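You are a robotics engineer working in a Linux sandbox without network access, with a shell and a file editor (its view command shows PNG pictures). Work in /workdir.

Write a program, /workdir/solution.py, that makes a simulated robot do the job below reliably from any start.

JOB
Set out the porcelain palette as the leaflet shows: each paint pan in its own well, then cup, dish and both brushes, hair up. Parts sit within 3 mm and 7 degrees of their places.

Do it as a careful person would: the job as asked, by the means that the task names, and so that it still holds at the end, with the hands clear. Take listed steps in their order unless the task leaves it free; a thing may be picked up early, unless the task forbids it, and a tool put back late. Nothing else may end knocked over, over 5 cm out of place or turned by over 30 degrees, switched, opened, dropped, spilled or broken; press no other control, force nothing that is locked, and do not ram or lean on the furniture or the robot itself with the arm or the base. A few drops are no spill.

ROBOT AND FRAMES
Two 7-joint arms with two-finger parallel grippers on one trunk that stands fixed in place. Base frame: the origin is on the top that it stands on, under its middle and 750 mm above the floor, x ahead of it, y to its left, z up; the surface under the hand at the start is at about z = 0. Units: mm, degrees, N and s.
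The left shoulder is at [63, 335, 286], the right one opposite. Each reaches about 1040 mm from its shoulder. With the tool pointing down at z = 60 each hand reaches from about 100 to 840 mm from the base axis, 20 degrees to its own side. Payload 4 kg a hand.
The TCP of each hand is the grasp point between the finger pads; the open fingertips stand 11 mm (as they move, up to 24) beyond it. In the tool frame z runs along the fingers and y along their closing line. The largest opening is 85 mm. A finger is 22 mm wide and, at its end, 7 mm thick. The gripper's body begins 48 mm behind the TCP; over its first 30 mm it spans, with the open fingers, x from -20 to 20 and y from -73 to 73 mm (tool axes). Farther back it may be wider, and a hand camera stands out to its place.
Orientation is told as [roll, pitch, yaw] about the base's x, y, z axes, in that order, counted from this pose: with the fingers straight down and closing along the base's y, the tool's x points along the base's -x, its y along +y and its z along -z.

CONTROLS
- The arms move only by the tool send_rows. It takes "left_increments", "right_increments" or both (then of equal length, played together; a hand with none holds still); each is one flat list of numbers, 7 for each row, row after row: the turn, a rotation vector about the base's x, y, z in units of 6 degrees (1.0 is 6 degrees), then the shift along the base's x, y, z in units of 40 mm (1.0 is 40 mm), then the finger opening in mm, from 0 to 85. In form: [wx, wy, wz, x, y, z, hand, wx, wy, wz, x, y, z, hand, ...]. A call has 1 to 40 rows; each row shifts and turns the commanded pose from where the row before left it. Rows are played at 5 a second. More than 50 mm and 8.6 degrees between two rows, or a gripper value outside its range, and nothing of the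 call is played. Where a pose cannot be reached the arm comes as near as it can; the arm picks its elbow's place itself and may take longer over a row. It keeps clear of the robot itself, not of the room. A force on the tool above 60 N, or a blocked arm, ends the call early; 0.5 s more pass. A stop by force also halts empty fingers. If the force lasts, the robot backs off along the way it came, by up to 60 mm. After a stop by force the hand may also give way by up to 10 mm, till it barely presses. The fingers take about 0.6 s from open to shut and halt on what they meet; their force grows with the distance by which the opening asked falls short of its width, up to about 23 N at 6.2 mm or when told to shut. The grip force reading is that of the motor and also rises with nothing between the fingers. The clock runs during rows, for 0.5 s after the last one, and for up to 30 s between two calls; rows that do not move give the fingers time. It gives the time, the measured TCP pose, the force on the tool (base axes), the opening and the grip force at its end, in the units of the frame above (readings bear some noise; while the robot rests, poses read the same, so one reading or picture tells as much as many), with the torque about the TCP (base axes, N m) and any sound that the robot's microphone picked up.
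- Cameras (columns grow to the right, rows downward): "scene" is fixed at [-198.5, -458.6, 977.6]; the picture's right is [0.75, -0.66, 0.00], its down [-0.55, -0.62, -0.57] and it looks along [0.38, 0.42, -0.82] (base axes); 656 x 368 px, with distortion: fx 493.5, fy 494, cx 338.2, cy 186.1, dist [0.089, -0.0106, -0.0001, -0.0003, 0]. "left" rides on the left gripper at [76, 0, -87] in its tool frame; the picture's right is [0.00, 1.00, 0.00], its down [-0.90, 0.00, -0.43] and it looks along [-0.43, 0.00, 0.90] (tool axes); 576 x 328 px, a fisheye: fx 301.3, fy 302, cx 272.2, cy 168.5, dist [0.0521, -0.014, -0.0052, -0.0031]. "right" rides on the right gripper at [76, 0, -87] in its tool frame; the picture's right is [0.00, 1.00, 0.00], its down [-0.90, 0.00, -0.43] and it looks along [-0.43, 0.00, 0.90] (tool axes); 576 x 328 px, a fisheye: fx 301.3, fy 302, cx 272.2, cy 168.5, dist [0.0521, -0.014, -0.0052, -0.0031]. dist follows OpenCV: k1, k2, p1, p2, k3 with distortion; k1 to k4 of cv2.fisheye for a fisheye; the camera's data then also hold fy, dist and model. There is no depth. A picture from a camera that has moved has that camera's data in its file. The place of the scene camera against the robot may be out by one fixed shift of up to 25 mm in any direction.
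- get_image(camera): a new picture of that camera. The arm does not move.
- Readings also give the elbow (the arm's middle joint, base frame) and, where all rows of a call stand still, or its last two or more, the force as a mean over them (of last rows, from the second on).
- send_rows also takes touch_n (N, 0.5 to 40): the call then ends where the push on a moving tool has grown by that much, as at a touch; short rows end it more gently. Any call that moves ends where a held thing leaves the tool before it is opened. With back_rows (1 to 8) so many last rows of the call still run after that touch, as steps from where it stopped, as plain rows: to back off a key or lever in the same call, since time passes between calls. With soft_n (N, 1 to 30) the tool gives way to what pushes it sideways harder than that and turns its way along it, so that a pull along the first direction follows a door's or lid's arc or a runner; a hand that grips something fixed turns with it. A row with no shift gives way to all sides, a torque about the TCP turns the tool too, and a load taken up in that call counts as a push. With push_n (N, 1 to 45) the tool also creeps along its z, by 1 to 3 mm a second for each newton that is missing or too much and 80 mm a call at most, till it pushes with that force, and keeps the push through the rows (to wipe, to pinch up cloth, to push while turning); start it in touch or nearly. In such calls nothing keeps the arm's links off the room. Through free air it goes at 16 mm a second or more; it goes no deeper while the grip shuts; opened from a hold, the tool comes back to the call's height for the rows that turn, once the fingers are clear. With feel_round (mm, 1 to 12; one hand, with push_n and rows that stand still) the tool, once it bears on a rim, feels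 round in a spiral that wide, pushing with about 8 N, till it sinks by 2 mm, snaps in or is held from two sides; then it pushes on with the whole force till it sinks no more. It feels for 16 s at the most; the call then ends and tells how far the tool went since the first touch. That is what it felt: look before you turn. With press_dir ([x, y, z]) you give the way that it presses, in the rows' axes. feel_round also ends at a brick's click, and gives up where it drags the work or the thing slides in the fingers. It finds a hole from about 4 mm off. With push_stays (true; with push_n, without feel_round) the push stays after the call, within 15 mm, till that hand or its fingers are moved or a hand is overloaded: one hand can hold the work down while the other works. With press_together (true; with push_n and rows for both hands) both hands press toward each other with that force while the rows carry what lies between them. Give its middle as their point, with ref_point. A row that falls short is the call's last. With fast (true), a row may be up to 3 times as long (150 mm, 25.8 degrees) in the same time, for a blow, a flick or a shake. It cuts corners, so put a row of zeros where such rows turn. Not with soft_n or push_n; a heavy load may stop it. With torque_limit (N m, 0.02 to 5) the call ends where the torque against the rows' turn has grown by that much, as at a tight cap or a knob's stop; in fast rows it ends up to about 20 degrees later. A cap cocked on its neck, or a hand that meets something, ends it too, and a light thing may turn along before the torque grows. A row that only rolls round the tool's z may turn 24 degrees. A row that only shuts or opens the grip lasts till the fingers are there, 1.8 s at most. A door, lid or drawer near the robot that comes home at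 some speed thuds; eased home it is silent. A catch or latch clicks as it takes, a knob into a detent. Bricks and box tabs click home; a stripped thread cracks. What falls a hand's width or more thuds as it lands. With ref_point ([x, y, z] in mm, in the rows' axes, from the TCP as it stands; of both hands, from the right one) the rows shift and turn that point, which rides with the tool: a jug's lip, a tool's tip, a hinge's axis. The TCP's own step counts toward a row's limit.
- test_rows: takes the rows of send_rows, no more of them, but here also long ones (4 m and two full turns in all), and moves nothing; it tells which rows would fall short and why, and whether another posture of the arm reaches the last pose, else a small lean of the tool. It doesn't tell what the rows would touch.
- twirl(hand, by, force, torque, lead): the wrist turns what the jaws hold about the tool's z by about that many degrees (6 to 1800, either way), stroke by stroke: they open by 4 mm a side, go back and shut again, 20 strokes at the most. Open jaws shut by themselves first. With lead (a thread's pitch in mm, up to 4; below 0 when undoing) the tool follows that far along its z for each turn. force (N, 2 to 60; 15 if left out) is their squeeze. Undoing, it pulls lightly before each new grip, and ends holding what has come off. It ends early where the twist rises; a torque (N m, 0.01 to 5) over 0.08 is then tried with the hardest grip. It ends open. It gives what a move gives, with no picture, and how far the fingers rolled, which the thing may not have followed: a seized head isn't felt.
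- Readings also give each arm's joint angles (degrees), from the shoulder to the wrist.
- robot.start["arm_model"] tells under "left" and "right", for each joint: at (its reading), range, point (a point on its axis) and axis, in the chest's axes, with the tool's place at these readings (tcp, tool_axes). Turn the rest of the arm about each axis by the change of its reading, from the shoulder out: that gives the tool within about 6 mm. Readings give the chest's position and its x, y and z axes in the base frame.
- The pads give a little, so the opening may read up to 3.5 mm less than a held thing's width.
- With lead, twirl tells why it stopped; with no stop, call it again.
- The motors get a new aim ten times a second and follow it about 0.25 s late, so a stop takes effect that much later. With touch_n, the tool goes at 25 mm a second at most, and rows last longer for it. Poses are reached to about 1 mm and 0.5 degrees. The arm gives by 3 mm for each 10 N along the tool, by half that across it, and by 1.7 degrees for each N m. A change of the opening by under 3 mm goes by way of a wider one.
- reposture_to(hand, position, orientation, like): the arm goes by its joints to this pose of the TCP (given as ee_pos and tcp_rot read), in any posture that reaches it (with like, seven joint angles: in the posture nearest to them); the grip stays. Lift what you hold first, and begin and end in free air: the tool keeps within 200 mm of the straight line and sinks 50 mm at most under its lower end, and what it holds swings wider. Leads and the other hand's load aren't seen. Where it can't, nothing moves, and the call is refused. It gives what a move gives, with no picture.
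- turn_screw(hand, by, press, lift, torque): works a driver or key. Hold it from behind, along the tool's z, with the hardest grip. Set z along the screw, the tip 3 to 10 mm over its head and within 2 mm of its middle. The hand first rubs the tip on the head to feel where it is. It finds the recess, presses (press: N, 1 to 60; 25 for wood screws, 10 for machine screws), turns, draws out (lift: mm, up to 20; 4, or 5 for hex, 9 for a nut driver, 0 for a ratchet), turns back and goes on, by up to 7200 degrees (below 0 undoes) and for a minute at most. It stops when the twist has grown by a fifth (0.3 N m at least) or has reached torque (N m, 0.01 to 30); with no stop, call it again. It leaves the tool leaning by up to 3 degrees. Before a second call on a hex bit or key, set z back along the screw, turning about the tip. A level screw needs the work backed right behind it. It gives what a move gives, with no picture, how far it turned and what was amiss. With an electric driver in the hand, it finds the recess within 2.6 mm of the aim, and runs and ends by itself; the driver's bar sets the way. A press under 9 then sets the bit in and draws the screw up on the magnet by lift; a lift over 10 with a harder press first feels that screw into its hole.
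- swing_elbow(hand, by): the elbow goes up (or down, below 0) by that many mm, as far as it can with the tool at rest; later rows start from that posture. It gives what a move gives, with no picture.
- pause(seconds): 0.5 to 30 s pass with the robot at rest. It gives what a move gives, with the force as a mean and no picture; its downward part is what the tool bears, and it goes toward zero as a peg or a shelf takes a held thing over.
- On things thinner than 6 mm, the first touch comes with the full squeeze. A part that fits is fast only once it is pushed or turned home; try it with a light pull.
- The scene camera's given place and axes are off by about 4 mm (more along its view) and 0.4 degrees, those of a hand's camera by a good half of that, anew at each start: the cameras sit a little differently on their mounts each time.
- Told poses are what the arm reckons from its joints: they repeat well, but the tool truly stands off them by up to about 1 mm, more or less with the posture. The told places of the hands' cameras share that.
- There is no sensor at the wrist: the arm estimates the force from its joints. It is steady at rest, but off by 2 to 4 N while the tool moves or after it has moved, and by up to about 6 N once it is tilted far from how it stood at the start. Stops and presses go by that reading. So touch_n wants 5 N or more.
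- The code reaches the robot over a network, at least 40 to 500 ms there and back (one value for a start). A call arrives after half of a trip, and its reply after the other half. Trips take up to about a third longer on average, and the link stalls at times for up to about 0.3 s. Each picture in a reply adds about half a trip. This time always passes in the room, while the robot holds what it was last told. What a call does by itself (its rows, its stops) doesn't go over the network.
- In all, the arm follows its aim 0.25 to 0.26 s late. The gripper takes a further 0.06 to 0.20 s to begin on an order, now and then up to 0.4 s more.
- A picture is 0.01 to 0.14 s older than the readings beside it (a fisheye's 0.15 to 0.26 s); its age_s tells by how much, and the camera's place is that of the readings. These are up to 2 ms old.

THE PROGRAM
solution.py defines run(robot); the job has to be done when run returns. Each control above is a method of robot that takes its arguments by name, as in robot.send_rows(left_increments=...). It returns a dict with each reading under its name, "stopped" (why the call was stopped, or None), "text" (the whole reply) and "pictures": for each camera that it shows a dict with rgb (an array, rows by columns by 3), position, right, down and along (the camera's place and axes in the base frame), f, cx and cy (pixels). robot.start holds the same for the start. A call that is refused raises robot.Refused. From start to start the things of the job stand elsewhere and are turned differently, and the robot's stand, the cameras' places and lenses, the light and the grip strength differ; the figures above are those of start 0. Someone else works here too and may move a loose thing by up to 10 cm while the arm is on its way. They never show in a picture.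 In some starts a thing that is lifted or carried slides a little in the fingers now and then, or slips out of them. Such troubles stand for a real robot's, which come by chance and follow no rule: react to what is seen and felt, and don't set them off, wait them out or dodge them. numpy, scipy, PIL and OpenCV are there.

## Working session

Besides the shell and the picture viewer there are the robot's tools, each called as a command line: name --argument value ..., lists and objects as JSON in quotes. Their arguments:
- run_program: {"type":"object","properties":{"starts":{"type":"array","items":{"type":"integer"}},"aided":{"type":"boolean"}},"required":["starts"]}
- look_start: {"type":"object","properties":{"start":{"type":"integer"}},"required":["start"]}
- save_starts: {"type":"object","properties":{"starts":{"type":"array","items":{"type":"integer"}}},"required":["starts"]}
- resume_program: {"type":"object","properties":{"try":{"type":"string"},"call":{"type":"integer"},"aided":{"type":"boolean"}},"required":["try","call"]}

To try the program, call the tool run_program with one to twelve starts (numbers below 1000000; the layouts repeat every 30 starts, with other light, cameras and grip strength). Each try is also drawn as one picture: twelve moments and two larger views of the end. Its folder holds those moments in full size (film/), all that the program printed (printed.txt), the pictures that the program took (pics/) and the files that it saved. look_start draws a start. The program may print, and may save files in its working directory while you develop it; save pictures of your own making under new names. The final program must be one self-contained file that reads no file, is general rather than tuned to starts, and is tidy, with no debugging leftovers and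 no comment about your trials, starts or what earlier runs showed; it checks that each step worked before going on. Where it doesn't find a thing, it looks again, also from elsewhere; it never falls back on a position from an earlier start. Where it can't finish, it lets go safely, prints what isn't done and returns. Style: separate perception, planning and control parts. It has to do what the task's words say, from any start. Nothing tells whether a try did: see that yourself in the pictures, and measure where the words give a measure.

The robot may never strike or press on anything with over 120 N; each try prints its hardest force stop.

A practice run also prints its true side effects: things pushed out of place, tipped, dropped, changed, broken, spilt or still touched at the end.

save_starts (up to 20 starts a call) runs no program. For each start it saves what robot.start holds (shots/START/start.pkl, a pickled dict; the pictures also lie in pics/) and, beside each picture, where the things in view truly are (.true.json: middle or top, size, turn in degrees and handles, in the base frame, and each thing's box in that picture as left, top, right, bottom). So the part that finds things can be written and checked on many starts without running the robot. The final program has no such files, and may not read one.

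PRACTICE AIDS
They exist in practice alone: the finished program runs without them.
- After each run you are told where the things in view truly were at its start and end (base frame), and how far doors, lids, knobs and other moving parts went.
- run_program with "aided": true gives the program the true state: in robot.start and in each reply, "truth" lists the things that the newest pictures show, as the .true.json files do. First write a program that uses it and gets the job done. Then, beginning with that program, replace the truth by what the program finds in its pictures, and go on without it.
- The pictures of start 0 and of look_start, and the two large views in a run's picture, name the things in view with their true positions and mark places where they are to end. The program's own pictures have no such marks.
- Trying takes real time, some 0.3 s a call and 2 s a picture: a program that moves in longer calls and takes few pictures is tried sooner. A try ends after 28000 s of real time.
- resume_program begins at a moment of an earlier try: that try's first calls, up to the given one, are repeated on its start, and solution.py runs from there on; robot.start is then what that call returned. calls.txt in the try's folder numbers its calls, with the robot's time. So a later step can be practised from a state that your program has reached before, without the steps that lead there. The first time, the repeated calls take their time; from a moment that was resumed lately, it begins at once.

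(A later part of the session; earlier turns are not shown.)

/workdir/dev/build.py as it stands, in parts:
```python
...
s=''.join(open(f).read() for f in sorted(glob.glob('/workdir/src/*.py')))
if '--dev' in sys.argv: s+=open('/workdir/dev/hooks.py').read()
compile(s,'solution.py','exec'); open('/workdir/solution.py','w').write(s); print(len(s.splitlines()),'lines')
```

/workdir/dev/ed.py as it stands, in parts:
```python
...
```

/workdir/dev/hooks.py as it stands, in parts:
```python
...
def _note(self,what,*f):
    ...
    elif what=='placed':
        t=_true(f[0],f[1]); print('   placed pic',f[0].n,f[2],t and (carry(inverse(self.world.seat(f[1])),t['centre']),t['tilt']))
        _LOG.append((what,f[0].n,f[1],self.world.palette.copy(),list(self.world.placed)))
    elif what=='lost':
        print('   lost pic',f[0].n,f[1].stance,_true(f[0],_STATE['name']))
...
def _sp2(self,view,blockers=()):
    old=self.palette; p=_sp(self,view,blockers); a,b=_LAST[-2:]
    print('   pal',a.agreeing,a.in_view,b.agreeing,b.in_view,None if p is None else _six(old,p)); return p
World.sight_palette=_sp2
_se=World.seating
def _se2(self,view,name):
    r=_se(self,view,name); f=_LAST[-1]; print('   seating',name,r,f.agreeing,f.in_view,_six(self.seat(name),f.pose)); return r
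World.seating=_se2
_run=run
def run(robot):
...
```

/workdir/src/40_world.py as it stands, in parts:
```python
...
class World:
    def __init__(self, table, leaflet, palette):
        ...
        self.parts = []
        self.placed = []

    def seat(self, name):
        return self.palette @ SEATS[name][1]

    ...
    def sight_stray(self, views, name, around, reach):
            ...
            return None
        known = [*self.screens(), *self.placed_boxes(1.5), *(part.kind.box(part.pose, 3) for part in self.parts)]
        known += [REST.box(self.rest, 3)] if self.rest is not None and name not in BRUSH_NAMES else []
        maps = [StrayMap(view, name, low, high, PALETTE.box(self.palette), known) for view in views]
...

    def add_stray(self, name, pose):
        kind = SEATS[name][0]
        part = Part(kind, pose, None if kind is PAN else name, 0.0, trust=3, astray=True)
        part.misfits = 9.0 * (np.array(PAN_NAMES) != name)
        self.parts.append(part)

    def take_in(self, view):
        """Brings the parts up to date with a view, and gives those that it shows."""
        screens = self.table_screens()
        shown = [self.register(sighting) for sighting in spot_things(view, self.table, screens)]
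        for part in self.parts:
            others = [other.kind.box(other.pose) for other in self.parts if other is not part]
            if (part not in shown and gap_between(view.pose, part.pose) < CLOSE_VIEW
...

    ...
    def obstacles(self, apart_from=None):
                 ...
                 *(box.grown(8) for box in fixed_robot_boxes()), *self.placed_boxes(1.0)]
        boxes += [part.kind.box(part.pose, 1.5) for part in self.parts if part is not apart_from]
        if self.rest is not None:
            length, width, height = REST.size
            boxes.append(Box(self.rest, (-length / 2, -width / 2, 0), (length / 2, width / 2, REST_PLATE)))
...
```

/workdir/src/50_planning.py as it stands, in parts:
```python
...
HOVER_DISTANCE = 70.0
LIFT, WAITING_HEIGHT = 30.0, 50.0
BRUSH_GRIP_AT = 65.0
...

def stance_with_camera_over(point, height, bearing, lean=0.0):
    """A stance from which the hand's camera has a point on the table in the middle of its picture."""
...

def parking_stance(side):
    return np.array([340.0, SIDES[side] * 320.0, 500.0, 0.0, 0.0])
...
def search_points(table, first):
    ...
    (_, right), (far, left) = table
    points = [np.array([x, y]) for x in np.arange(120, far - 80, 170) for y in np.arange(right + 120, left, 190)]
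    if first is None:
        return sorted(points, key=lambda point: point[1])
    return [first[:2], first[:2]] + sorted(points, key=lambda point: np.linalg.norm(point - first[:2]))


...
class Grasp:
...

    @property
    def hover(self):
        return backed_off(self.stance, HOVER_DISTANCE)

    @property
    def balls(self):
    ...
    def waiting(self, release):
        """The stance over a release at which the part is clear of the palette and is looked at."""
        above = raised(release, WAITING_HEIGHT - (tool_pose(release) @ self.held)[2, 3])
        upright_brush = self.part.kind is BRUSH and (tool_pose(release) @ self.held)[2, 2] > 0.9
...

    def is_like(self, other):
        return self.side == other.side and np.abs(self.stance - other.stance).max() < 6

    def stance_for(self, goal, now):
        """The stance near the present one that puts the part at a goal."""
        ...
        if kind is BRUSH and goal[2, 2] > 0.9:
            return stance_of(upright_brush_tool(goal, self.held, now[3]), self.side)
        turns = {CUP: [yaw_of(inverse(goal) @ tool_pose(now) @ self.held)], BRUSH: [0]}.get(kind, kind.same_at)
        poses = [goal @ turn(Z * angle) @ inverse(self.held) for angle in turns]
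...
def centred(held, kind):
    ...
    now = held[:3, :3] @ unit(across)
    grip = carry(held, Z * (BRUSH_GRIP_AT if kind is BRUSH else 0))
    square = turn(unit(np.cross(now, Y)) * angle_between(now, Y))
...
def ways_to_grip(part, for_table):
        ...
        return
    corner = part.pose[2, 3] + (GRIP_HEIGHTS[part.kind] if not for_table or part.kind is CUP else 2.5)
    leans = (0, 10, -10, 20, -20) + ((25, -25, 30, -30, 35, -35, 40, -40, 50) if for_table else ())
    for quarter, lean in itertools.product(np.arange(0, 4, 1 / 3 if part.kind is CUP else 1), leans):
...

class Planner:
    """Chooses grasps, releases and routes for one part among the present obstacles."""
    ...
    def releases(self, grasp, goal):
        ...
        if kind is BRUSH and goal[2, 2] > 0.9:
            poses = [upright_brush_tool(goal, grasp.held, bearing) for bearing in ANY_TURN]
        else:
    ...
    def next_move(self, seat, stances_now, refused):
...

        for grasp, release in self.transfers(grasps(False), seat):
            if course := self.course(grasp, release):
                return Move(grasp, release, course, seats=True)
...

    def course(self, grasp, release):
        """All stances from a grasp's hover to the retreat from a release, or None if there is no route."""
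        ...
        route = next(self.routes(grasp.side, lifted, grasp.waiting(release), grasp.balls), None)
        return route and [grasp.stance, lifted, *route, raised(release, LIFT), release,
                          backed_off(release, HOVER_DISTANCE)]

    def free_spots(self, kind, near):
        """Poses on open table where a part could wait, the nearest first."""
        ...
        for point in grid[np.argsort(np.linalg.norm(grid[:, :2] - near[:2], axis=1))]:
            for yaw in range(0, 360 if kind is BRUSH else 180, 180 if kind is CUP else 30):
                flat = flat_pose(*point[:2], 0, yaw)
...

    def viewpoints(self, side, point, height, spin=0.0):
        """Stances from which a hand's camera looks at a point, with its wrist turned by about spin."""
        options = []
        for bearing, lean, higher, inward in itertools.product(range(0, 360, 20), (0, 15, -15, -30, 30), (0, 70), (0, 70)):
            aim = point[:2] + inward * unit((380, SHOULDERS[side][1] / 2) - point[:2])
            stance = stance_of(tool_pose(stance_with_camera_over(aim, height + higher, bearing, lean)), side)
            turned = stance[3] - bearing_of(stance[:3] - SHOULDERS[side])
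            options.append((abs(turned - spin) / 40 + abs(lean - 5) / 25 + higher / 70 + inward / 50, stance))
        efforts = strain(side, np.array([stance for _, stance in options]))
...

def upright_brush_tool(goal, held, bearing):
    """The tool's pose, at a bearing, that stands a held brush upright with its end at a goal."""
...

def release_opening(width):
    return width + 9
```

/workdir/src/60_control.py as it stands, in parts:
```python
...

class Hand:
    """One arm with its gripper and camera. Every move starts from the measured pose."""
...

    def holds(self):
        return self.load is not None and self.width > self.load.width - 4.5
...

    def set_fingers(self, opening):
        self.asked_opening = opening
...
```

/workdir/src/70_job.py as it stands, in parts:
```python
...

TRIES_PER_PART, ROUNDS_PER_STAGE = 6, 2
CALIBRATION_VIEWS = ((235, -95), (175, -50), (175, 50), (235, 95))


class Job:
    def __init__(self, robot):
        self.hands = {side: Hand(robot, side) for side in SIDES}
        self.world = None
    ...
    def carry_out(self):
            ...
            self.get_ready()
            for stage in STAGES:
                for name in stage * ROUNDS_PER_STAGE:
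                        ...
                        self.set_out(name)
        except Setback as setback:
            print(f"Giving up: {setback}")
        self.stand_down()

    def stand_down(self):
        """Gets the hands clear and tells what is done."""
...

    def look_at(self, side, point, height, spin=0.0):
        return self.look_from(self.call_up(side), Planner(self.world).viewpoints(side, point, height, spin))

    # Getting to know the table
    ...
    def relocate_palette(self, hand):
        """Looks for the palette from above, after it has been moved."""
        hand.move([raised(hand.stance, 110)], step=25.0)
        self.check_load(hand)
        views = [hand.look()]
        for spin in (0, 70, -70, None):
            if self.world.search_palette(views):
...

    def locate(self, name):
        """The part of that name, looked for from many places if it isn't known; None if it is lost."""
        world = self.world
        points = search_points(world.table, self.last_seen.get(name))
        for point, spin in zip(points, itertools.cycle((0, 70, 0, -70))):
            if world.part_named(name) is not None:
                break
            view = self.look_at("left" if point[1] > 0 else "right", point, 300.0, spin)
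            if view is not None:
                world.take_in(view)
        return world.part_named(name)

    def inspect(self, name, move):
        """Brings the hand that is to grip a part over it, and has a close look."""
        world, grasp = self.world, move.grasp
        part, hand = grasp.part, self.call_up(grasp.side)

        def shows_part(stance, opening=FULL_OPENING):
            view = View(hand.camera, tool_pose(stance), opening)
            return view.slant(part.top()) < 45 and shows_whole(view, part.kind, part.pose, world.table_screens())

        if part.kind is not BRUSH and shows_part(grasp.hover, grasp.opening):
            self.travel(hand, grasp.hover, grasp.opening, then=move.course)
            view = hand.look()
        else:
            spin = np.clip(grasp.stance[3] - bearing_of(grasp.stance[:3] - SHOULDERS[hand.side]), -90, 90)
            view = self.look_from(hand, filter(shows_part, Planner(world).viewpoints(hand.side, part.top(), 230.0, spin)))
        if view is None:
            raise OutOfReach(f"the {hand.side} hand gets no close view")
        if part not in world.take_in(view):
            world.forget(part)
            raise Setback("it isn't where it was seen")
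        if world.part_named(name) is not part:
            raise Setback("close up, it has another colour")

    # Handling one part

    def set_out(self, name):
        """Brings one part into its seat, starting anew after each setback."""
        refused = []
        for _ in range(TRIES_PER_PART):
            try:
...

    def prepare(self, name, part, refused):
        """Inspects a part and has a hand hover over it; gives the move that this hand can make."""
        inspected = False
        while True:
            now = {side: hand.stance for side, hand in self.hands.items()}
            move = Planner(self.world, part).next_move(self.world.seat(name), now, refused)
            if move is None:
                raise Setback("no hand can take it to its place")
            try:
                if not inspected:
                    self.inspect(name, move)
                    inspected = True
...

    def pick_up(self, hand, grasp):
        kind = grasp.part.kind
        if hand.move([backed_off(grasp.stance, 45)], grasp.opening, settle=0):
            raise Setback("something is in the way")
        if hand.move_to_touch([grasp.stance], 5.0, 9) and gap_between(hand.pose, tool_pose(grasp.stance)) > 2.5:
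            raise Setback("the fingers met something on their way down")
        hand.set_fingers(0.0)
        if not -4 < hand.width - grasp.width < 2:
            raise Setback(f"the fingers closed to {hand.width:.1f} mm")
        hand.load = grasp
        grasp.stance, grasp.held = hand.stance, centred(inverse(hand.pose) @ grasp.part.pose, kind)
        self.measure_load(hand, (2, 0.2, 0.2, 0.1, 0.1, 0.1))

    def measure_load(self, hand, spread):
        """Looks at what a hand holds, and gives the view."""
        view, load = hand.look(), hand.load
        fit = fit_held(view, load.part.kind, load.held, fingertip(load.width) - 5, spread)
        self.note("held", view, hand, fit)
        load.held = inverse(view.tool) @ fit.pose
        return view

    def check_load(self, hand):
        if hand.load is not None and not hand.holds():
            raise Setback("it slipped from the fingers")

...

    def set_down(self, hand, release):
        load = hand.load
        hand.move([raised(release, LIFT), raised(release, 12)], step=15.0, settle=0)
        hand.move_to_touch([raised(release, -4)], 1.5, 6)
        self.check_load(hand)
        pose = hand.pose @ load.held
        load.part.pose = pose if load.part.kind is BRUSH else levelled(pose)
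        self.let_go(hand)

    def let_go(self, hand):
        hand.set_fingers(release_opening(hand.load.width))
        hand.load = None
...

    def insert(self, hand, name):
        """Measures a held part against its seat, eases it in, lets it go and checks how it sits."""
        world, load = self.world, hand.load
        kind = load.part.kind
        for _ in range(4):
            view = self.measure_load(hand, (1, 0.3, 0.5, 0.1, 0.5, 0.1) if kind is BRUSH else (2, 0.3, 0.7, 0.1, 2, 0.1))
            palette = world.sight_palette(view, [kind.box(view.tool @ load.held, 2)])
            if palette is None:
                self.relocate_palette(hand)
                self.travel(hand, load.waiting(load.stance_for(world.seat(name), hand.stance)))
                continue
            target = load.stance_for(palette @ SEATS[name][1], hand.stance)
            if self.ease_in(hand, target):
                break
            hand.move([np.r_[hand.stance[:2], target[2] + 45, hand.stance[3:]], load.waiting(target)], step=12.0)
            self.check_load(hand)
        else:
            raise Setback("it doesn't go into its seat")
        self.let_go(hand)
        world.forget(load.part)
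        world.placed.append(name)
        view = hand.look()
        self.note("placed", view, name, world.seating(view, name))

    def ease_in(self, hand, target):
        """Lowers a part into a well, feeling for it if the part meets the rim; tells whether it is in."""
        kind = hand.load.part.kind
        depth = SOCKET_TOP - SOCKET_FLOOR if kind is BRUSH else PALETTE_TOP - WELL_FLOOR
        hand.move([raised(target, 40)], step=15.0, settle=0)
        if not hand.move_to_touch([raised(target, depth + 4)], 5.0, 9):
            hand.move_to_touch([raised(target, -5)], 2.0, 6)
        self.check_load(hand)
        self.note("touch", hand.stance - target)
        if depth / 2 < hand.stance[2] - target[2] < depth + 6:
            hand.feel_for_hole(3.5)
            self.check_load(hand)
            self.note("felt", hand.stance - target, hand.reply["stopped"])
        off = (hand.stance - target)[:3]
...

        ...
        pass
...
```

```bash
cd /workdir/dev && cat > e1.py <<'E'
from ed import edit
edit('src/40_world.py',
('''        self.placed = []

''','''        self.placed = []
        self.doubted = set()  # names of parts that were put into their seats but aren't seen there

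'''),
('''        known = [*self.screens(), *self.placed_boxes(1.5), *(part.kind.box(part.pose, 3) for part in self.parts)]
''','''        sought = self.part_named(name)
        known = [*self.screens(), *self.placed_boxes(1.5)]
        known += [part.kind.box(part.pose, 3) for part in self.parts if part is not sought]
'''),
(('    def add_stray','    def take_in'),'''    def add_stray(self, name, pose):
        """Takes note of a fallen part, unless it has been seen standing properly, there or elsewhere."""
        kind, seen = SEATS[name][0], self.part_named(name)
        stray = Part(kind, pose, None if kind is PAN else name, 0.0, 3, 2.0 * (np.array(PAN_NAMES) != name), True)
        if seen is not None:
            gap = np.linalg.norm(seen.middle() - stray.middle())
            if gap > 25 or (gap < 5 and angle_between(seen.pose[:3, 2], pose[:3, 2]) < 12):
                return
        self.forget(seen)
        self.parts.append(stray)

'''),
('''        boxes += [part.kind.box(part.pose, 1.5) for part in self.parts if part is not apart_from]
''','''        boxes += [part.kind.box(part.pose, 1.5) for part in self.parts if part is not apart_from]
        boxes += [SEATS[name][0].box(self.seat(name), 5) for name in self.doubted]
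'''))
edit('src/50_planning.py',
('LIFT, WAITING_HEIGHT = 30.0, 50.0','LIFT = 52.0  # clears all that stands on the table\nWAITING_HEIGHTS = {PAN: LIFT, CUP: LIFT, DISH: 66.0, BRUSH: 54.0}'),
(('def stance_with_camera_over','def parking_stance'),'''def stance_with_camera_over(point, height, bearing, lean):
    """A stance from which the hand's camera, at a height over a point, has it in the middle of its picture."""
    axes = tool_axes([0, 0, 0, bearing, lean])
    sight = axes @ (-0.36, 0, 0.93)
    return np.r_[point + sight * height / sight[2] - axes @ (76, 0, -87), bearing, lean]


'''),
('''    points = [np.array([x, y]) for x in np.arange(120, far - 80, 170) for y in np.arange(right + 120, left, 190)]
''','''    points = [np.array([x, y, 0]) for x in np.arange(120, far - 80, 170) for y in np.arange(right + 120, left, 190)]
'''),
('''    return [first[:2], first[:2]] + sorted(points, key=lambda point: np.linalg.norm(point - first[:2]))
''','''    return [first * (1, 1, 0)] * 3 + sorted(points, key=lambda point: np.linalg.norm(point - first))
'''),
(('        above = raised(release, WAITING_HEIGHT','    def is_like'),'''        pose = tool_pose(release) @ self.held
        above = raised(release, max(WAITING_HEIGHTS[self.part.kind] - pose[2, 3], 30))
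        return backed_off(above, 60) if self.part.kind is BRUSH and tilt_of(pose) < 25 else above

    def upright_lean(self):
        """The hand's lean at which the part stands upright."""
        return math.degrees(math.atan2(self.held[0, 2], -self.held[2, 2]))

    def righting(self):
        """The lean for letting a fallen part go, and the cost of choosing this grasp for it.

        The part is to come to rest as it should, or else on a face a quarter turn nearer to that.
        """
        lean = self.stance[4]
        to_go, cost = wrap(self.upright_lean() - lean), self.cost
        if self.part.kind is BRUSH or abs(to_go) > 110:
            to_go -= math.copysign(90, to_go)
            cost += 3 * (self.width < max(self.part.kind.size[:2]))
        reached = float(np.clip(lean + to_go, -30, 50))
        short = abs(lean + to_go - reached)
        return reached, cost + (reached / 35) ** 2 + (short / 10) ** 2 if short < 26 else np.inf

'''),
('''            return stance_of(upright_brush_tool(goal, self.held, now[3]), self.side)
''','''            return stance_of(self.tool_for_upright(goal, now[3]), self.side)
'''),
('''    def stance_for(self, goal, now):''','''    def tool_for_upright(self, goal, bearing):
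        """The tool's pose, at a bearing, that stands the part upright at a goal."""
        axes = tool_axes([0, 0, 0, bearing, self.upright_lean()])
        return make_pose(place_of(goal) - axes @ place_of(self.held), axes)

    def stance_for(self, goal, now):'''),
('poses = [upright_brush_tool(goal, grasp.held, bearing) for bearing in ANY_TURN]','poses = [grasp.tool_for_upright(goal, bearing) for bearing in ANY_TURN]'),
(('def upright_brush_tool','def release_opening'),''),
('grip = carry(held, Z * (BRUSH_GRIP_AT if kind is BRUSH else 0))','grip = carry(held, Z * (BRUSH_GRIP_AT if kind is BRUSH else kind.size[2] / 2))'),
('''        return
    corner = part.pose[2, 3] +''','''        return
    if part.astray:
        yield from ways_to_grip_stray(part)
        return
    corner = part.pose[2, 3] +'''),
('''class Planner:''','''def ways_to_grip_stray(part):
    """The same for a pan, cup or dish in any pose: the fingers close across walls that stand about plumb."""
    if part.kind is CUP:
        lines = [unit(np.cross(part.pose[:3, 2], Z + 0.1 * side)) for side in (X, Y, -X, -Y)]
    else:
        lines = part.pose[:3, :2].T
    middle = part.middle()
    for line, width in zip(lines, itertools.cycle(part.kind.size[:2])):
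        for sign, lean, above in itertools.product((1, -1), (0, 15, -15, 25, -25, -32, 40, 50), (-5.5, -0.5, 3.0)):
            if abs(line[2]) < 0.45:
                stance = grip_stance(middle, middle[2] + above, bearing_of(np.cross(Z, sign * line)), lean, width)
                yield stance, width, (lean / 35) ** 2 + 6 * abs(line[2]) + above / 6


class Planner:'''),
('''        for grasp, release in self.transfers(grasps(False), seat):
''','''        if self.part.astray:
            return self.righting_move(grasps(True))
        for grasp, release in self.transfers(grasps(False), seat):
'''),
('''    def course(self, grasp, release):''','''    def righting_move(self, grasps):
        """A move that takes a fallen part to open table and turns it the right way up, or None."""
        points = self.free_points(max(self.part.kind.size) / 2 + 40, (self.part.middle() + (340, 0, 0)) / 2)
        for grasp in sorted(grasps, key=lambda grasp: grasp.righting()[1])[:12]:
            lean, cost = grasp.righting()
            axes = tool_axes([0, 0, 0, 0, lean])
            height = 1.5 - (grasp.balls[:, :3] @ axes[2] - grasp.balls[:, 3]).min()
            for point, turned in itertools.product(points[:30], (0, 30, -30, 60, -60, 100, -100)):
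                release = stance_of(tool_pose(np.r_[point[:2], height, grasp.stance[3] + turned, lean]), grasp.side)
                if (cost < np.inf and strain(grasp.side, [release, grasp.waiting(release)]).max() < 0.9
                        and self.can_slide(grasp.side, release, release_opening(grasp.width))
                        and self.clearance(release, grasp.balls) > 1 and (course := self.course(grasp, release))):
                    return Move(grasp, release, course, seats=False)
        return None

    def course(self, grasp, release):'''),
('''        return route and [grasp.stance, lifted, *route, raised(release, LIFT), release,
''','''        return route and [grasp.stance, lifted, *route, raised(release, 30), release,
'''),
(('    def free_spots','            for yaw in range(0, 360 if kind'),'''    def free_points(self, room, near):
        """Points on the table with that much room round them, the nearest first."""
        step, height = 7.5, 6.0
        grid = level_grid((0, -600), (700, 601), step, height)
        free = ndimage.distance_transform_edt(self.distances(grid) > height - 0.1) * step > room
        points = grid[::4, ::4][free[::4, ::4]]
        points = points[(np.abs(points[:, :2] - (340, 0)) <= (160, 400)).all(1)]
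        return points[np.argsort(np.linalg.norm(points[:, :2] - near[:2], axis=1))]

    def free_spots(self, kind, near):
        """Poses on open table where a part could wait, the nearest first."""
        for point in self.free_points(max(kind.size) / 2 + 30, near):
'''),
('''    def viewpoints(self, side, point, height, spin=0.0):
        """Stances from which a hand's camera looks at a point, with its wrist turned by about spin."""
        options = []
        for bearing, lean, higher, inward in itertools.product(range(0, 360, 20), (0, 15, -15, -30, 30), (0, 70), (0, 70)):
            aim = point[:2] + inward * unit((380, SHOULDERS[side][1] / 2) - point[:2])
''','''    def viewpoints(self, side, point, height, spin, best_lean=5.0):
        """Stances from which a hand's camera looks at a point, with its wrist turned by about spin."""
        options, toward_middle = [], unit(np.r_[(380, SHOULDERS[side][1] / 2) - point[:2], 0])
        for bearing, lean, higher, inward in itertools.product(range(0, 360, 20), range(-30, 31, 15), (0, 70), (0, 70)):
            aim = point + inward * toward_middle
'''),
('abs(lean - 5) / 25','abs(lean - best_lean) / 25'),
)
edit('src/60_control.py',
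('''class Hand:''','''class Misgrip(Setback):
    """The fingers didn't find the part as it was seen."""


class Hand:'''),
('''    def holds(self):''','''    @property
    def eye(self):
        return place_of(self.pose @ self.camera.mount)

    def holds(self):'''),
('''    def set_fingers(''','''    def lower_to_touch(self, stance, beyond):
        """Goes down gently, at most so far beyond a stance, and gives the height over it that is left."""
        self.move_to_touch([raised(stance, -beyond)], 2.0, 6)
        return self.stance[2] - stance[2]

    def set_fingers('''))
edit('src/70_job.py',
('TRIES_PER_PART, ROUNDS_PER_STAGE = 6, 2','TRIES_PER_PART, ROUNDS_PER_STAGE = 8, 3'),
('''(235, 95))
''','''(235, 95))

# How far a part may be off in the fingers (see fit_held): just gripped, carried, or pressed on a rim.
GRIPPED, CARRIED, PRESSED = (2, 0.1, 0.2, 0.1, 0.1, 0.1), (0.1, 0.05, 2.5, 0.1, 0.2, 0.1), (0.2, 0.05, 2.5, 0.1, 4, 0.1)
TURNED_UPRIGHT = (1, 0.2, 1, 0.1, 0.1, 0.1)
'''),
(('''            for stage in STAGES:''','''        except Setback as setback:
            print(f"Giving up'''),'''            due = []
            for stage in STAGES:
                due += stage
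                self.complete(due, stage)
'''),
('''    def stand_down(self):''','''    def complete(self, due, stage):
        """Sets out the parts of a stage, and any earlier one that a review finds out of its seat."""
        for _ in range(ROUNDS_PER_STAGE):
            for name in due:
                if name not in self.world.placed and (name in stage or name in self.world.doubted):
                    self.set_out(name)
            self.review()
            if set(stage) <= set(self.world.placed) and not self.world.doubted:
                return

    def stand_down(self):'''),
('''    def look_at(self, side, point, height, spin=0.0):
        return self.look_from(self.call_up(side), Planner(self.world).viewpoints(side, point, height, spin))
''','''    def look_at(self, side, point, height, spin=0.0, lean=5.0):
        return self.look_from(self.call_up(side), Planner(self.world).viewpoints(side, point, height, spin, lean))

    def side_for(self, point):
        """The side that a point is on; near the middle, that of the hand which is at work."""
        at_work = [side for side, hand in self.hands.items() if not hand.is_parked()]
        return at_work[0] if at_work and abs(point[1]) < 120 else "left" if point[1] > 0 else "right"

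    def look_around(self, point, height, spins, lean):
        side = self.side_for(point)
        views = [self.look_at(side, point, height, spin, lean) for spin in spins]
        return [view for view in views if view is not None]
'''),
('''        hand.move([raised(hand.stance, 110)], step=25.0)
        self.check_load(hand)
        views = [hand.look()]
''','''        hand.move([raised(hand.stance, max(190 - hand.stance[2], 0))], step=25.0)
        self.check_load(hand)
        views = [hand.look()]
'''),
(('    def locate(self','    def inspect('),'''    def locate(self, name):
        """The part of that name, looked for from many places if it isn't known; None if it is lost."""
        world = self.world
        points = search_points(world.table, self.last_seen.get(name))
        for point, spin in zip(points, itertools.cycle((0, 70, -70))):
            if world.part_named(name) is not None:
                break
            for view in self.look_around(point, 300.0, [spin], 5.0):
                world.take_in(view)
                if world.part_named(name) is None and name in self.last_seen:
                    if (pose := world.sight_stray([view], name, point, 200.0)) is not None:
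                        self.examine(name, carry(pose, Z * SEATS[name][0].size[2] / 2))
        return world.part_named(name)

    def examine(self, name, point):
        """Looks from three sides at a place where a part may lie fallen."""
        views = self.look_around(point, 190.0, (-85, 0, 85), -10.0)
        for view in views:
            self.world.take_in(view)
        pose = self.world.sight_stray(views, name, point, 50.0 + max(SEATS[name][0].size) / 2)
        self.note("stray", views, name, point, pose)
        if pose is not None:
            self.world.add_stray(name, pose)

    def is_seated(self, name, view):
        """Whether a part sits in its seat. Unless the given view says so, it is looked at from other sides."""
        verdicts = [view and self.world.seating(view, name)]
        if not verdicts[0]:
            kind = SEATS[name][0]
            middle, lean = carry(self.world.seat(name), Z * kind.size[2] / 2), -25.0 if kind is BRUSH else 0.0
            verdicts += [self.world.seating(view, name) for view in self.look_around(middle, 190.0, (-70, 0, 70), lean)]
        return verdicts.count(True) >= verdicts.count(False)

    def doubt(self, name):
        print(f"{name}: it isn't in its seat")
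        self.world.placed.remove(name)
        self.world.doubted.add(name)
        self.last_seen[name] = place_of(self.world.seat(name))

    def review(self):
        """Looks over the whole palette for parts that have come out of their seats."""
        world = self.world
        for view in self.look_around(place_of(world.palette), 300.0, [0.0], -10.0):
            if world.sight_palette(view) is None:
                self.relocate_palette(self.hands[self.side_for(place_of(world.palette))])
            for name in list(world.placed):
                if world.seating(view, name) is False and not self.is_seated(name, None):
                    self.doubt(name)

'''),
('view.slant(part.top()) < 45','view.slant(part.middle()) < 45'),
('viewpoints(hand.side, part.top(), 230.0, spin)','viewpoints(hand.side, part.middle(), 215.0, spin)'),
(('''        refused = []
        for _ in range(TRIES''','    def prepare('),'''        world, refused = self.world, []
        for _ in range(TRIES_PER_PART):
            try:
                part = self.locate(name)
                if part is None:
                    return
                world.doubted.discard(name)
                self.last_seen[name] = part.middle()
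                if not self.fell_into_seat(name, part):
                    self.transfer(name, part, refused)
            except Setback as setback:
                print(f"{name}: {setback}")
                self.recover(name)
                if isinstance(setback, Misgrip):
                    self.examine(name, self.last_seen[name])
            if name in world.placed:
                return

    def fell_into_seat(self, name, part):
        seat = self.world.seat(name)
        if part.astray and gap_between(part.pose, seat) < 5 and tilt_of(part.pose) < 12 and self.is_seated(name, None):
            self.world.forget(part)
            self.world.placed.append(name)
        return name in self.world.placed

    def transfer(self, name, part, refused):
        """Picks a part up and puts it into its seat, or else nearer to it."""
        move = self.prepare(name, part, refused)
        hand = self.hands[move.grasp.side]
        self.pick_up(hand, move.grasp)
        try:
            self.carry(hand, move.release)
            if move.seats:
                self.insert(hand, name)
            else:
                self.set_down(hand, move.release)
                self.last_seen[name] = part.middle()
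        except OutOfReach:
            refused.append(move.grasp)
            raise

'''),
('''        inspected = False
        while True:''','''        inspected = part.astray
        while True:'''),
('''            if move is None:
                raise Setback("no hand can take it to its place")
''','''            if move is None:
                self.world.forget(part)
                refused.clear()
                raise Setback("no hand can take it to its place")
'''),
(('    def pick_up(','    def check_load'),'''    def pick_up(self, hand, grasp):
        part = grasp.part
        if hand.move([backed_off(grasp.stance, 45)], grasp.opening, settle=0):
            raise Misgrip("something is in the way")
        hand.move_to_touch([grasp.stance], 5.0, 9)
        if gap_between(hand.pose, tool_pose(grasp.stance)) > (5.0 if part.astray else 2.5):
            raise Misgrip("the fingers met something on their way down")
        hand.set_fingers(0.0)
        if not -4 < hand.width - grasp.width < (8 if part.astray else 2):
            raise Misgrip(f"the fingers closed to {hand.width:.1f} mm")
        hand.load = grasp
        grasp.stance, grasp.held = hand.stance, centred(inverse(hand.pose) @ part.pose, part.kind)
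        if not part.astray:
            self.measure_load(hand, GRIPPED)

    def measure_load(self, hand, spread, blockers=()):
        """Looks at what a hand holds, and gives the view."""
        view, load = hand.look(), hand.load
        fit = fit_held(view, load.part.kind, load.held, fingertip(load.width) - 5, spread, blockers)
        self.note("held", view, hand, fit)
        load.held = inverse(view.tool) @ fit.pose
        return view

'''),
(('    def set_down(','    def let_go('),'''    def set_down(self, hand, release):
        part = hand.load.part
        hand.move([raised(release, 25)], step=15.0, settle=0)
        hand.lower_to_touch(release, 8)
        self.check_load(hand)
        part.pose, part.astray = hand.pose @ hand.load.held, False
        if part.kind is not BRUSH:
            part.pose = flat_pose(*part.middle()[:2], 0, yaw_of(part.pose))
        self.let_go(hand)

'''),
(('    def insert(','    def note('),'''    def insert(self, hand, name):
        """Eases a held part into its seat, lets it go and checks how it sits."""
        world = self.world
        if not self.ease_in(hand, self.aim(hand, name)):
            raise OutOfReach("it doesn't go into its seat")
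        world.forget(hand.load.part)
        world.placed.append(name)
        self.let_go(hand)
        view = hand.look()
        self.note("placed", view, name)
        if not self.is_seated(name, view):
            self.doubt(name)

    def aim(self, hand, name):
        """Measures a held part and the palette in one picture; gives the stance that seats the part."""
        world, load = self.world, hand.load
        kind, as_gripped = load.part.kind, load.held
        for _ in range(3):
            view = self.measure_load(hand, TURNED_UPRIGHT if kind is BRUSH else CARRIED)
            if kind is BRUSH and gap_between(load.held, as_gripped) > 1.6:
                raise Setback("it has shifted in the fingers")
            palette = world.sight_palette(view, [kind.box(view.tool @ load.held, 2)])
            if palette is not None:
                return load.stance_for(palette @ SEATS[name][1], hand.stance)
            self.relocate_palette(hand)
            self.travel(hand, load.waiting(load.stance_for(world.seat(name), hand.stance)))
        raise Setback("the palette can't be made out")

    def ease_in(self, hand, target):
        """Lowers a part into its well or hole, and tells whether it is in."""
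        kind = hand.load.part.kind
        depth = SOCKET_TOP - SOCKET_FLOOR if kind is BRUSH else PALETTE_TOP - WELL_FLOOR
        hand.move([raised(target, max(depth + 10, 25))], step=12.0, settle=0)
        if hand.move_to_touch([raised(target, depth + 4)], 5.0, 9):
            return False
        height = hand.lower_to_touch(target, 5)
        self.check_load(hand)
        self.note("touch", hand.stance - target)
        if height < depth / 2:
            return True
        if kind is not BRUSH:
            target = aim_after_touch(target, hand.eye, hand.pose @ hand.load.held, kind, height - depth)
            hand.move([raised(hand.stance, 4), raised(target, depth + 4)], step=4.0, settle=0)
            height = hand.lower_to_touch(target, 5)
            self.note("again", hand.stance - target)
        if height > depth / 2:
            hand.feel_for_hole(3.5)
            self.note("felt", hand.stance - target, hand.reply["stopped"])
        self.check_load(hand)
        off = (hand.stance - target)[:3]
        if off[2] > depth / 2 or np.linalg.norm(off[:2]) > 6:
            return False
        if kind is BRUSH:
            hand.move([raised(target, off[2] + 2)], step=1.5, settle=0)
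            return hand.lower_to_touch(target, 8) < depth / 2
        self.measure_load(hand, PRESSED, [PALETTE.box(self.world.palette), *self.world.placed_boxes(1.0)])
        pose = hand.pose @ hand.load.held
        return tilt_of(pose) < 7 and pose[2, 3] < WELL_FLOOR + 3.5

'''),
)
edit('src/50_planning.py',('''def release_opening(''','''def aim_after_touch(target, eye, pose, kind, excess):
    """The target corrected for a part that met the rim so much higher than expected.

    A picture tells the direction of a part well and its distance badly, so the part truly is
    that much lower along the line of sight.
    """
    sight = carry(pose, Z * kind.size[2]) - eye
    return target + np.r_[sight / sight[2] * np.clip(excess, -2, 2), 0, 0]


def release_opening('''))
edit('dev/hooks.py',
('''        t=_true(f[0],f[1]); print('   placed pic',f[0].n,f[2],t and''','''        t=_true(f[0],f[1]); _STATE['carried']='-'; print('   placed pic',f[0].n,t and'''),
('''    elif what=='lost':''','''    elif what=='stray':
        vs,name,point,pose=f; t=next((t for v in vs if (t:=_true(v,name))),None); k=SEATS[name][0]
        print('   stray pics',[v.n for v in vs],pose is not None and (carry(pose,Z*k.size[2]/2),round(tilt_of(pose))),'share',_STATE.get('share'),'true',t and (t['centre'],t['tilt']))
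        _LOG.append((what,[v.n for v in vs],name,point,pose,self.world.palette.copy(),list(self.world.placed),[(p.kind.name,p.pose,p.name,p.misfits,p.trust,p.astray) for p in self.world.parts],self.world.rest))
    elif what=='lost':'''),
('''_run=run''','''_fs=fit_stray
def fit_stray(maps,kind):
    p,s=_fs(maps,kind); _STATE['share']=round(s,2)
    if len(maps)==1: print('   glimpse pic',_STATE['n'],carry(p,Z*kind.size[2]/2),round(tilt_of(p)),round(s,2))
    return p,s
_rv=Job.review
def _rv2(self):
    print('review',_STATE['t']); _rv(self)
Job.review=_rv2
_run=run'''),
("r=_se(self,view,name); f=_LAST[-1]; print('   seating',name,r,f.agreeing,f.in_view,_six(self.seat(name),f.pose)); return r",
 "_STATE['quiet']=1; r=_se(self,view,name); _STATE['quiet']=0; f=_LAST[-1 if 'brush' in name else -2]; g=_LAST[-1]; print('   seating',name,r,'pic',view.n,f.agreeing,f.in_view,_six(self.seat(name),f.pose),g.agreeing,g.in_view,round(tilt_of(g.pose))); return r"),
("    print('   pal',a.agreeing","    if not _STATE.get('quiet'): print('   pal',a.agreeing"),
("None if p is None else _six(old,p)); return p","None if p is None else _six(old,p))\n    return p"),
)
E
python3 e1.py && cd .. && python3 dev/build.py --dev && cat dev/t_plan.py && cd dev && python3 t_plan.py | tail -12
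```

```text
2288 lines
from lib import *
def world_of(st):
    th=truth(st); p=th['porcelain palette']
    try: table,foot,_=pickle.load(open(f'/workdir/runs/006_start{st}/room.pkl','rb'))
    except Exception:
        c=carry(flat_pose(*p['centre'][:2],0,p['yaw']),PALETTE_FOOT[:,0]); table=(np.array([0,min(t['centre'][1] for t in th.values())-130]),np.array([730,800])); foot=shift(max(c[:,0].max()+10,540),p['centre'][1]*0)
    W=World(table,foot,flat_pose(*p['centre'][:2],0,p['yaw'])); P={}
    for n,(k,_) in SEATS.items():
        if k is BRUSH:
            t=th.get('red mop brush'); f=flat_pose(*t['centre'][:2],0,t['yaw']+90)@shift(62.5-89,50*(n[0]=='b')); pose=lying(f,20)
        else:
            t=th.get({'cup':'water cup','dish':'mixing dish'}.get(n,n.replace(' pan',' paint pan')))
            if t is None: continue
            pose=flat_pose(*t['centre'][:2],0,t['yaw'])
        P[n]=Part(k,pose,n,100,3,np.zeros(12)); W.parts.append(P[n])
    W.locate_rest(); return W,P
def one(st):
    try: W,P=world_of(st)
    except Exception as e: return f'{st} skip {e}'
    now={s:parking_stance(s) for s in SIDES}; out=[]; t0=time.time()
    for n,part in P.items():
        for k in range(3):
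            m=Planner(W,part).next_move(W.seat(n),now,[])
            if m is None: out.append(f'[{n} NONE {part.pose[:2,3]}]'); break
            g,r=m.grasp,m.release
            if not m.seats:
                out.append(f'[{n} STAGE {g.side[0]}{g.stance[4]:.0f}]'); part.pose=tool_pose(r)@g.held; continue
            if part.kind is BRUSH: out.append(f'{g.side[0]}{g.stance[4]:.0f}>{r[3]:.0f}/{strain(g.side,r)[0]:.1f}')
            elif abs(g.stance[4])>1: out.append(f'{g.side[0]}{g.stance[4]:.0f}')
            now={s:parking_stance(s) for s in SIDES}; now[g.side]=m.course[-1]; break
        W.forget(part); W.placed.append(n)
        if m and part.kind is BRUSH and next(Planner(W).routes(g.side,m.course[-1],parking_stance(g.side),hand_balls(17)),None) is None: out.append('[NOPARK]')
    return f'{st} {time.time()-t0:.0f}s '+' '.join(out)
if __name__=='__main__':
    from multiprocessing import Pool
    for r in Pool(2).map(one,range(30)): print(r)
18 2s [orange pan STAGE r-20] l-20 l-10 r-30>-45/0.5 l-30>60/0.6
19 2s r-30>-75/0.8 r-30>120/0.9
20 2s r-10 r20 r-30>-60/0.7 r-30>135/0.8
21 2s l-20 l10 r-30>-75/0.7 r-30>120/0.7
22 2s r-30>-60/0.7 r-30>135/0.8
23 2s r-10 [grey pan STAGE l-35] l-10 r10 r-30>-45/0.5 l-30>45/0.5
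24 2s l10 l-10 l20 r-30>-60/0.7 r-30>-60/0.6
25 2s r-10 r-30>-60/0.7 r-30>120/0.8
26 2s r10 l10 r-30>-60/0.8 r-30>135/0.9
27 2s l10 l-10 r-30>-30/0.8 r-30>150/0.7
28 3s r20 r10 l-10 l-10 [black pan STAGE l-30] r-30>-15/0.6 r-45>-15/0.5
29 2s l-20 r-20 r-30>-30/0.7 r-30>-15/0.7
```

```bash
cd /workdir/dev && python3 t_plan.py | grep -E 'NONE|NOPARK|skip'; python3 - <<'E'
from ed import edit
edit('src/60_control.py',('''class Hand:''','''class Jammed(Setback):
    """A part, held as it is, doesn't go into its seat."""


class Hand:'''))
edit('src/70_job.py',('raise OutOfReach("it doesn\'t go into its seat")','raise Jammed("it doesn\'t go into its seat")'),
('''        except OutOfReach:
            refused.append(move.grasp)
            raise
''','''        except (OutOfReach, Jammed):
            refused.append(move.grasp)
            raise
'''))
E
cat > t_held.py <<'E'
from t_reg import *
import lib
def one(d):
    r=Run(d); out=[]; D=[]; held=None; S=[]
    for e in r.log:
        if e[0] in ('gripped','over seat'):
            k=KINDS[e[2]]; v=r.view(e[1]); w=r.looks[e[1]][3]
            if e[0]=='gripped':
                f=fit_held(v,k,e[3],fingertip(w)-5,GRIPPED); held=inverse(v.tool)@f.pose; S.append((k.name,'g',f.support))
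                if gap_between(held,e[3])>1.5 or np.linalg.norm(turn_between(held,e[3]))>1: out.append(f'{d} {e[1]} {v.name} gripped {six(e[3],held)} {f.support:.2f}')
            else:
                f=fit_held(v,k,held,fingertip(w)-5,TURNED_UPRIGHT if k is BRUSH else CARRIED); h=inverse(v.tool)@f.pose; s=six(held,h); D.append((k.name,s)); S.append((k.name,'c',f.support))
                if gap_between(held,h)>1.0 or np.linalg.norm(s[3:])>1: out.append(f'{d} {e[1]} {v.name} carried {s} {f.support:.2f}')
        if e[0]=='placed':
            v=r.view(e[1]); W=World(*r.room); W.palette=e[3]; W.placed=e[4]
            if W.seating(v,e[2]) is not True: out.append(f'{d} {e[1]} {e[2]} seating {W.seating(v,e[2])}')
    return out,D,S
if __name__=='__main__':
    ds=[d.split('/')[-1] for a in sys.argv[1:] for d in sorted(glob.glob(f'/workdir/runs/{a}*'))]
    with Pool(2) as p: R=p.map(one,ds,1)
    for o,_,_ in R: [print(x) for x in o]
    for k in KINDS:
        D=np.array([s for _,D,_ in R for n,s in D if n==k]); print(k,np.median(D,0),1.48*np.median(np.abs(D-np.median(D,0)),0),[np.percentile([s for _,_,S in R for n,t,s in S if n==k and t==u],(0,10,50)) for u in 'gc'])
E
python3 t_held.py 012
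```

```text
012_start0 20 yellow pan gripped [ 0.08 -2.03  2.15  0.51 -0.    0.01] 0.93
012_start0 21 yellow pan carried [ 0.02  2.01 -2.92  3.94  0.   -0.01] 0.92
012_start0 44 teal pan gripped [-0.03 -0.78  2.51  0.09 -0.    0.  ] 0.92
012_start0 45 teal pan carried [ 0.03  2.84 -4.38  0.58  0.   -0.  ] 1.00
012_start0 64 black pan gripped [ 0.03  1.19  1.48 -0.47  0.01  0.  ] 1.00
012_start11 29 red pan carried [-0.03  0.02 -3.29 -0.01  0.    0.  ] 0.85
012_start11 49 green pan carried [-0.    0.   -2.05  0.1   0.   -0.  ] 0.96
012_start11 73 dish carried [-0.06 -0.11 -4.34 -0.   -0.13 -0.  ] 0.73
012_start15 21 yellow pan carried [ 0.07  4.13  2.72 18.3   0.    0.03] 0.94
012_start15 24 orange pan gripped [-0.02 -1.83  1.89  1.45 -0.   -0.01] 1.00
012_start15 26 orange pan gripped [ 0.11 -2.3  -5.56  2.54  0.    0.01] 0.92
012_start15 27 orange pan carried [-0.25  2.52  5.32 -2.43  0.    0.01] 0.88
012_start15 32 red pan seating False
012_start15 39 purple pan carried [-0.02 -0.03 -2.24  0.08 -0.    0.  ] 0.88
012_start15 42 blue pan gripped [ 0.04 -0.94  2.13  0.97  0.   -0.  ] 0.88
012_start15 55 ochre pan carried [ 0.11  2.49 -2.82  1.81 -0.    0.01] 0.75
012_start15 56 ochre pan seating False
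012_start15 83 red brush carried [ 0.42 -0.14 -1.    0.   -0.01 -0.  ] 0.60
012_start18 31 red pan carried [ 0.05  4.86  1.29 14.46 -0.    0.01] 1.00
012_start18 55 ochre pan carried [-0.08  0.31  0.16  2.45  0.   -0.  ] 1.00
012_start18 70 cup gripped [-1.33 -0.65 -2.14  0.4  -0.68  0.  ] 0.66
012_start2 20 yellow pan gripped [ 0.05 -2.04  3.69  0.83  0.   -0.  ] 0.92
012_start2 21 yellow pan carried [-0.11  3.73  1.98 11.35  0.   -0.04] 1.00
012_start2 44 teal pan gripped [ 0.04 -0.89  2.12  1.    0.   -0.  ] 0.92
012_start2 45 teal pan carried [ 0.05  0.9  -1.87 -0.35  0.   -0.  ] 0.92
012_start2 77 red brush carried [ 0.94 -0.66 -0.92  0.    0.29 -0.  ] 0.60
012_start23 20 yellow pan gripped [-0.03 -0.76  2.07  0.86  0.    0.  ] 0.81
012_start23 21 yellow pan carried [ 0.02  2.71  6.8  20.48 -0.   -0.  ] 0.95
012_start23 24 orange pan gripped [-0.06  3.68 -8.7  -3.13  0.   -0.  ] 0.88
012_start23 25 orange pan carried [ 0.15 -2.84  7.19  6.46  0.    0.01] 1.00
012_start23 36 purple pan gripped [ 0.    2.55 -2.66  5.06 -0.    0.  ] 1.00
012_start28 32 pink pan gripped [-0.05 -1.56  0.07 -0.01 -0.   -0.  ] 1.00
012_start28 33 pink pan carried [-0.01  0.02 -3.08  0.    0.   -0.  ] 1.00
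012_start28 52 ochre pan gripped [-0.06  2.23 -4.6  -4.4   0.    0.  ] 0.92
012_start28 60 grey pan gripped [-0.    1.05 -5.03 -6.37  0.   -0.  ] 0.75
012_start5 21 yellow pan carried [-0.09  4.47  3.39 19.2  -0.   -0.04] 1.00
012_start6 20 yellow pan gripped [ 0.05 -1.65  2.16  0.31 -0.    0.01] 0.77
012_start6 42 teal pan gripped [-0.14 -1.8   1.83  0.34  0.01 -0.  ] 0.86
012_start8 20 yellow pan gripped [-0.11 -1.06  2.18  2.83  0.01 -0.01] 1.00
012_start8 21 yellow pan carried [ 0.01  2.23 -3.35 -0.19  0.   -0.  ] 0.96
pan [-0.    0.01 -0.02  0.01 -0.   -0.  ] [0.04 0.02 0.2  0.06 0.   0.  ] [array([0.31, 0.5 , 0.85]), array([0.35, 0.75, 0.92])]
cup [-0.02  0.01 -0.11 -0.02 -0.01  0.  ] [0.04 0.08 0.38 0.1  0.08 0.  ] [array([0.41, 0.46, 0.58]), array([0.51, 0.53, 0.59])]
dish [-0.01 -0.01 -0.21 -0.01 -0.   -0.  ] [0.04 0.08 0.11 0.02 0.03 0.02] [array([0.5 , 0.56, 0.76]), array([0.56, 0.56, 0.66])]
brush [ 0.37 -0.04 -0.17  0.    0.   -0.  ] [0.39 0.16 0.32 0.   0.   0.  ] [array([0.  , 0.41, 0.9 ]), array([0.  , 0.27, 0.7 ])]
```

```bash
cd /workdir/dev && cat > t_x.py <<'E'
from t_reg import *
ims=[]
for d,n in (('0',20),('0',21),('0',44),('15',21),('15',26),('15',55),('18',31),('23',24),('23',36),('28',52),('28',60),('5',21)):
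    r=Run('012_start'+d); e=[e for e in r.log if e[0] in('gripped','over seat') and e[1]==n][0]; v=r.view(n); p=v.tool@e[3]
    m=EdgeMarks(v,pan_shape,inverse(v.pose)@p,3,())
    im=draw(v,outline_points(v,PAN,p),4,col=(0,0,255))
    for q in m.found: cv2.circle(im,tuple(int(round(a*16)) for a in (q+.5)*4-.5),16,(255,0,0),-1,16,4)
    c=(v.project(carry(p,Z*10))*4).astype(int); im=im[c[1]-170:c[1]+170,c[0]-150:c[0]+150].copy(); cv2.putText(im,f'{d} {n}',(3,15),0,.5,(0,255,0)); ims.append(im)
cv2.imwrite('../view/a.png',np.vstack([np.hstack(ims[i*4:i*4+4]) for i in range(3)]))
E
python3 t_x.py
```

```text
(no output)
```

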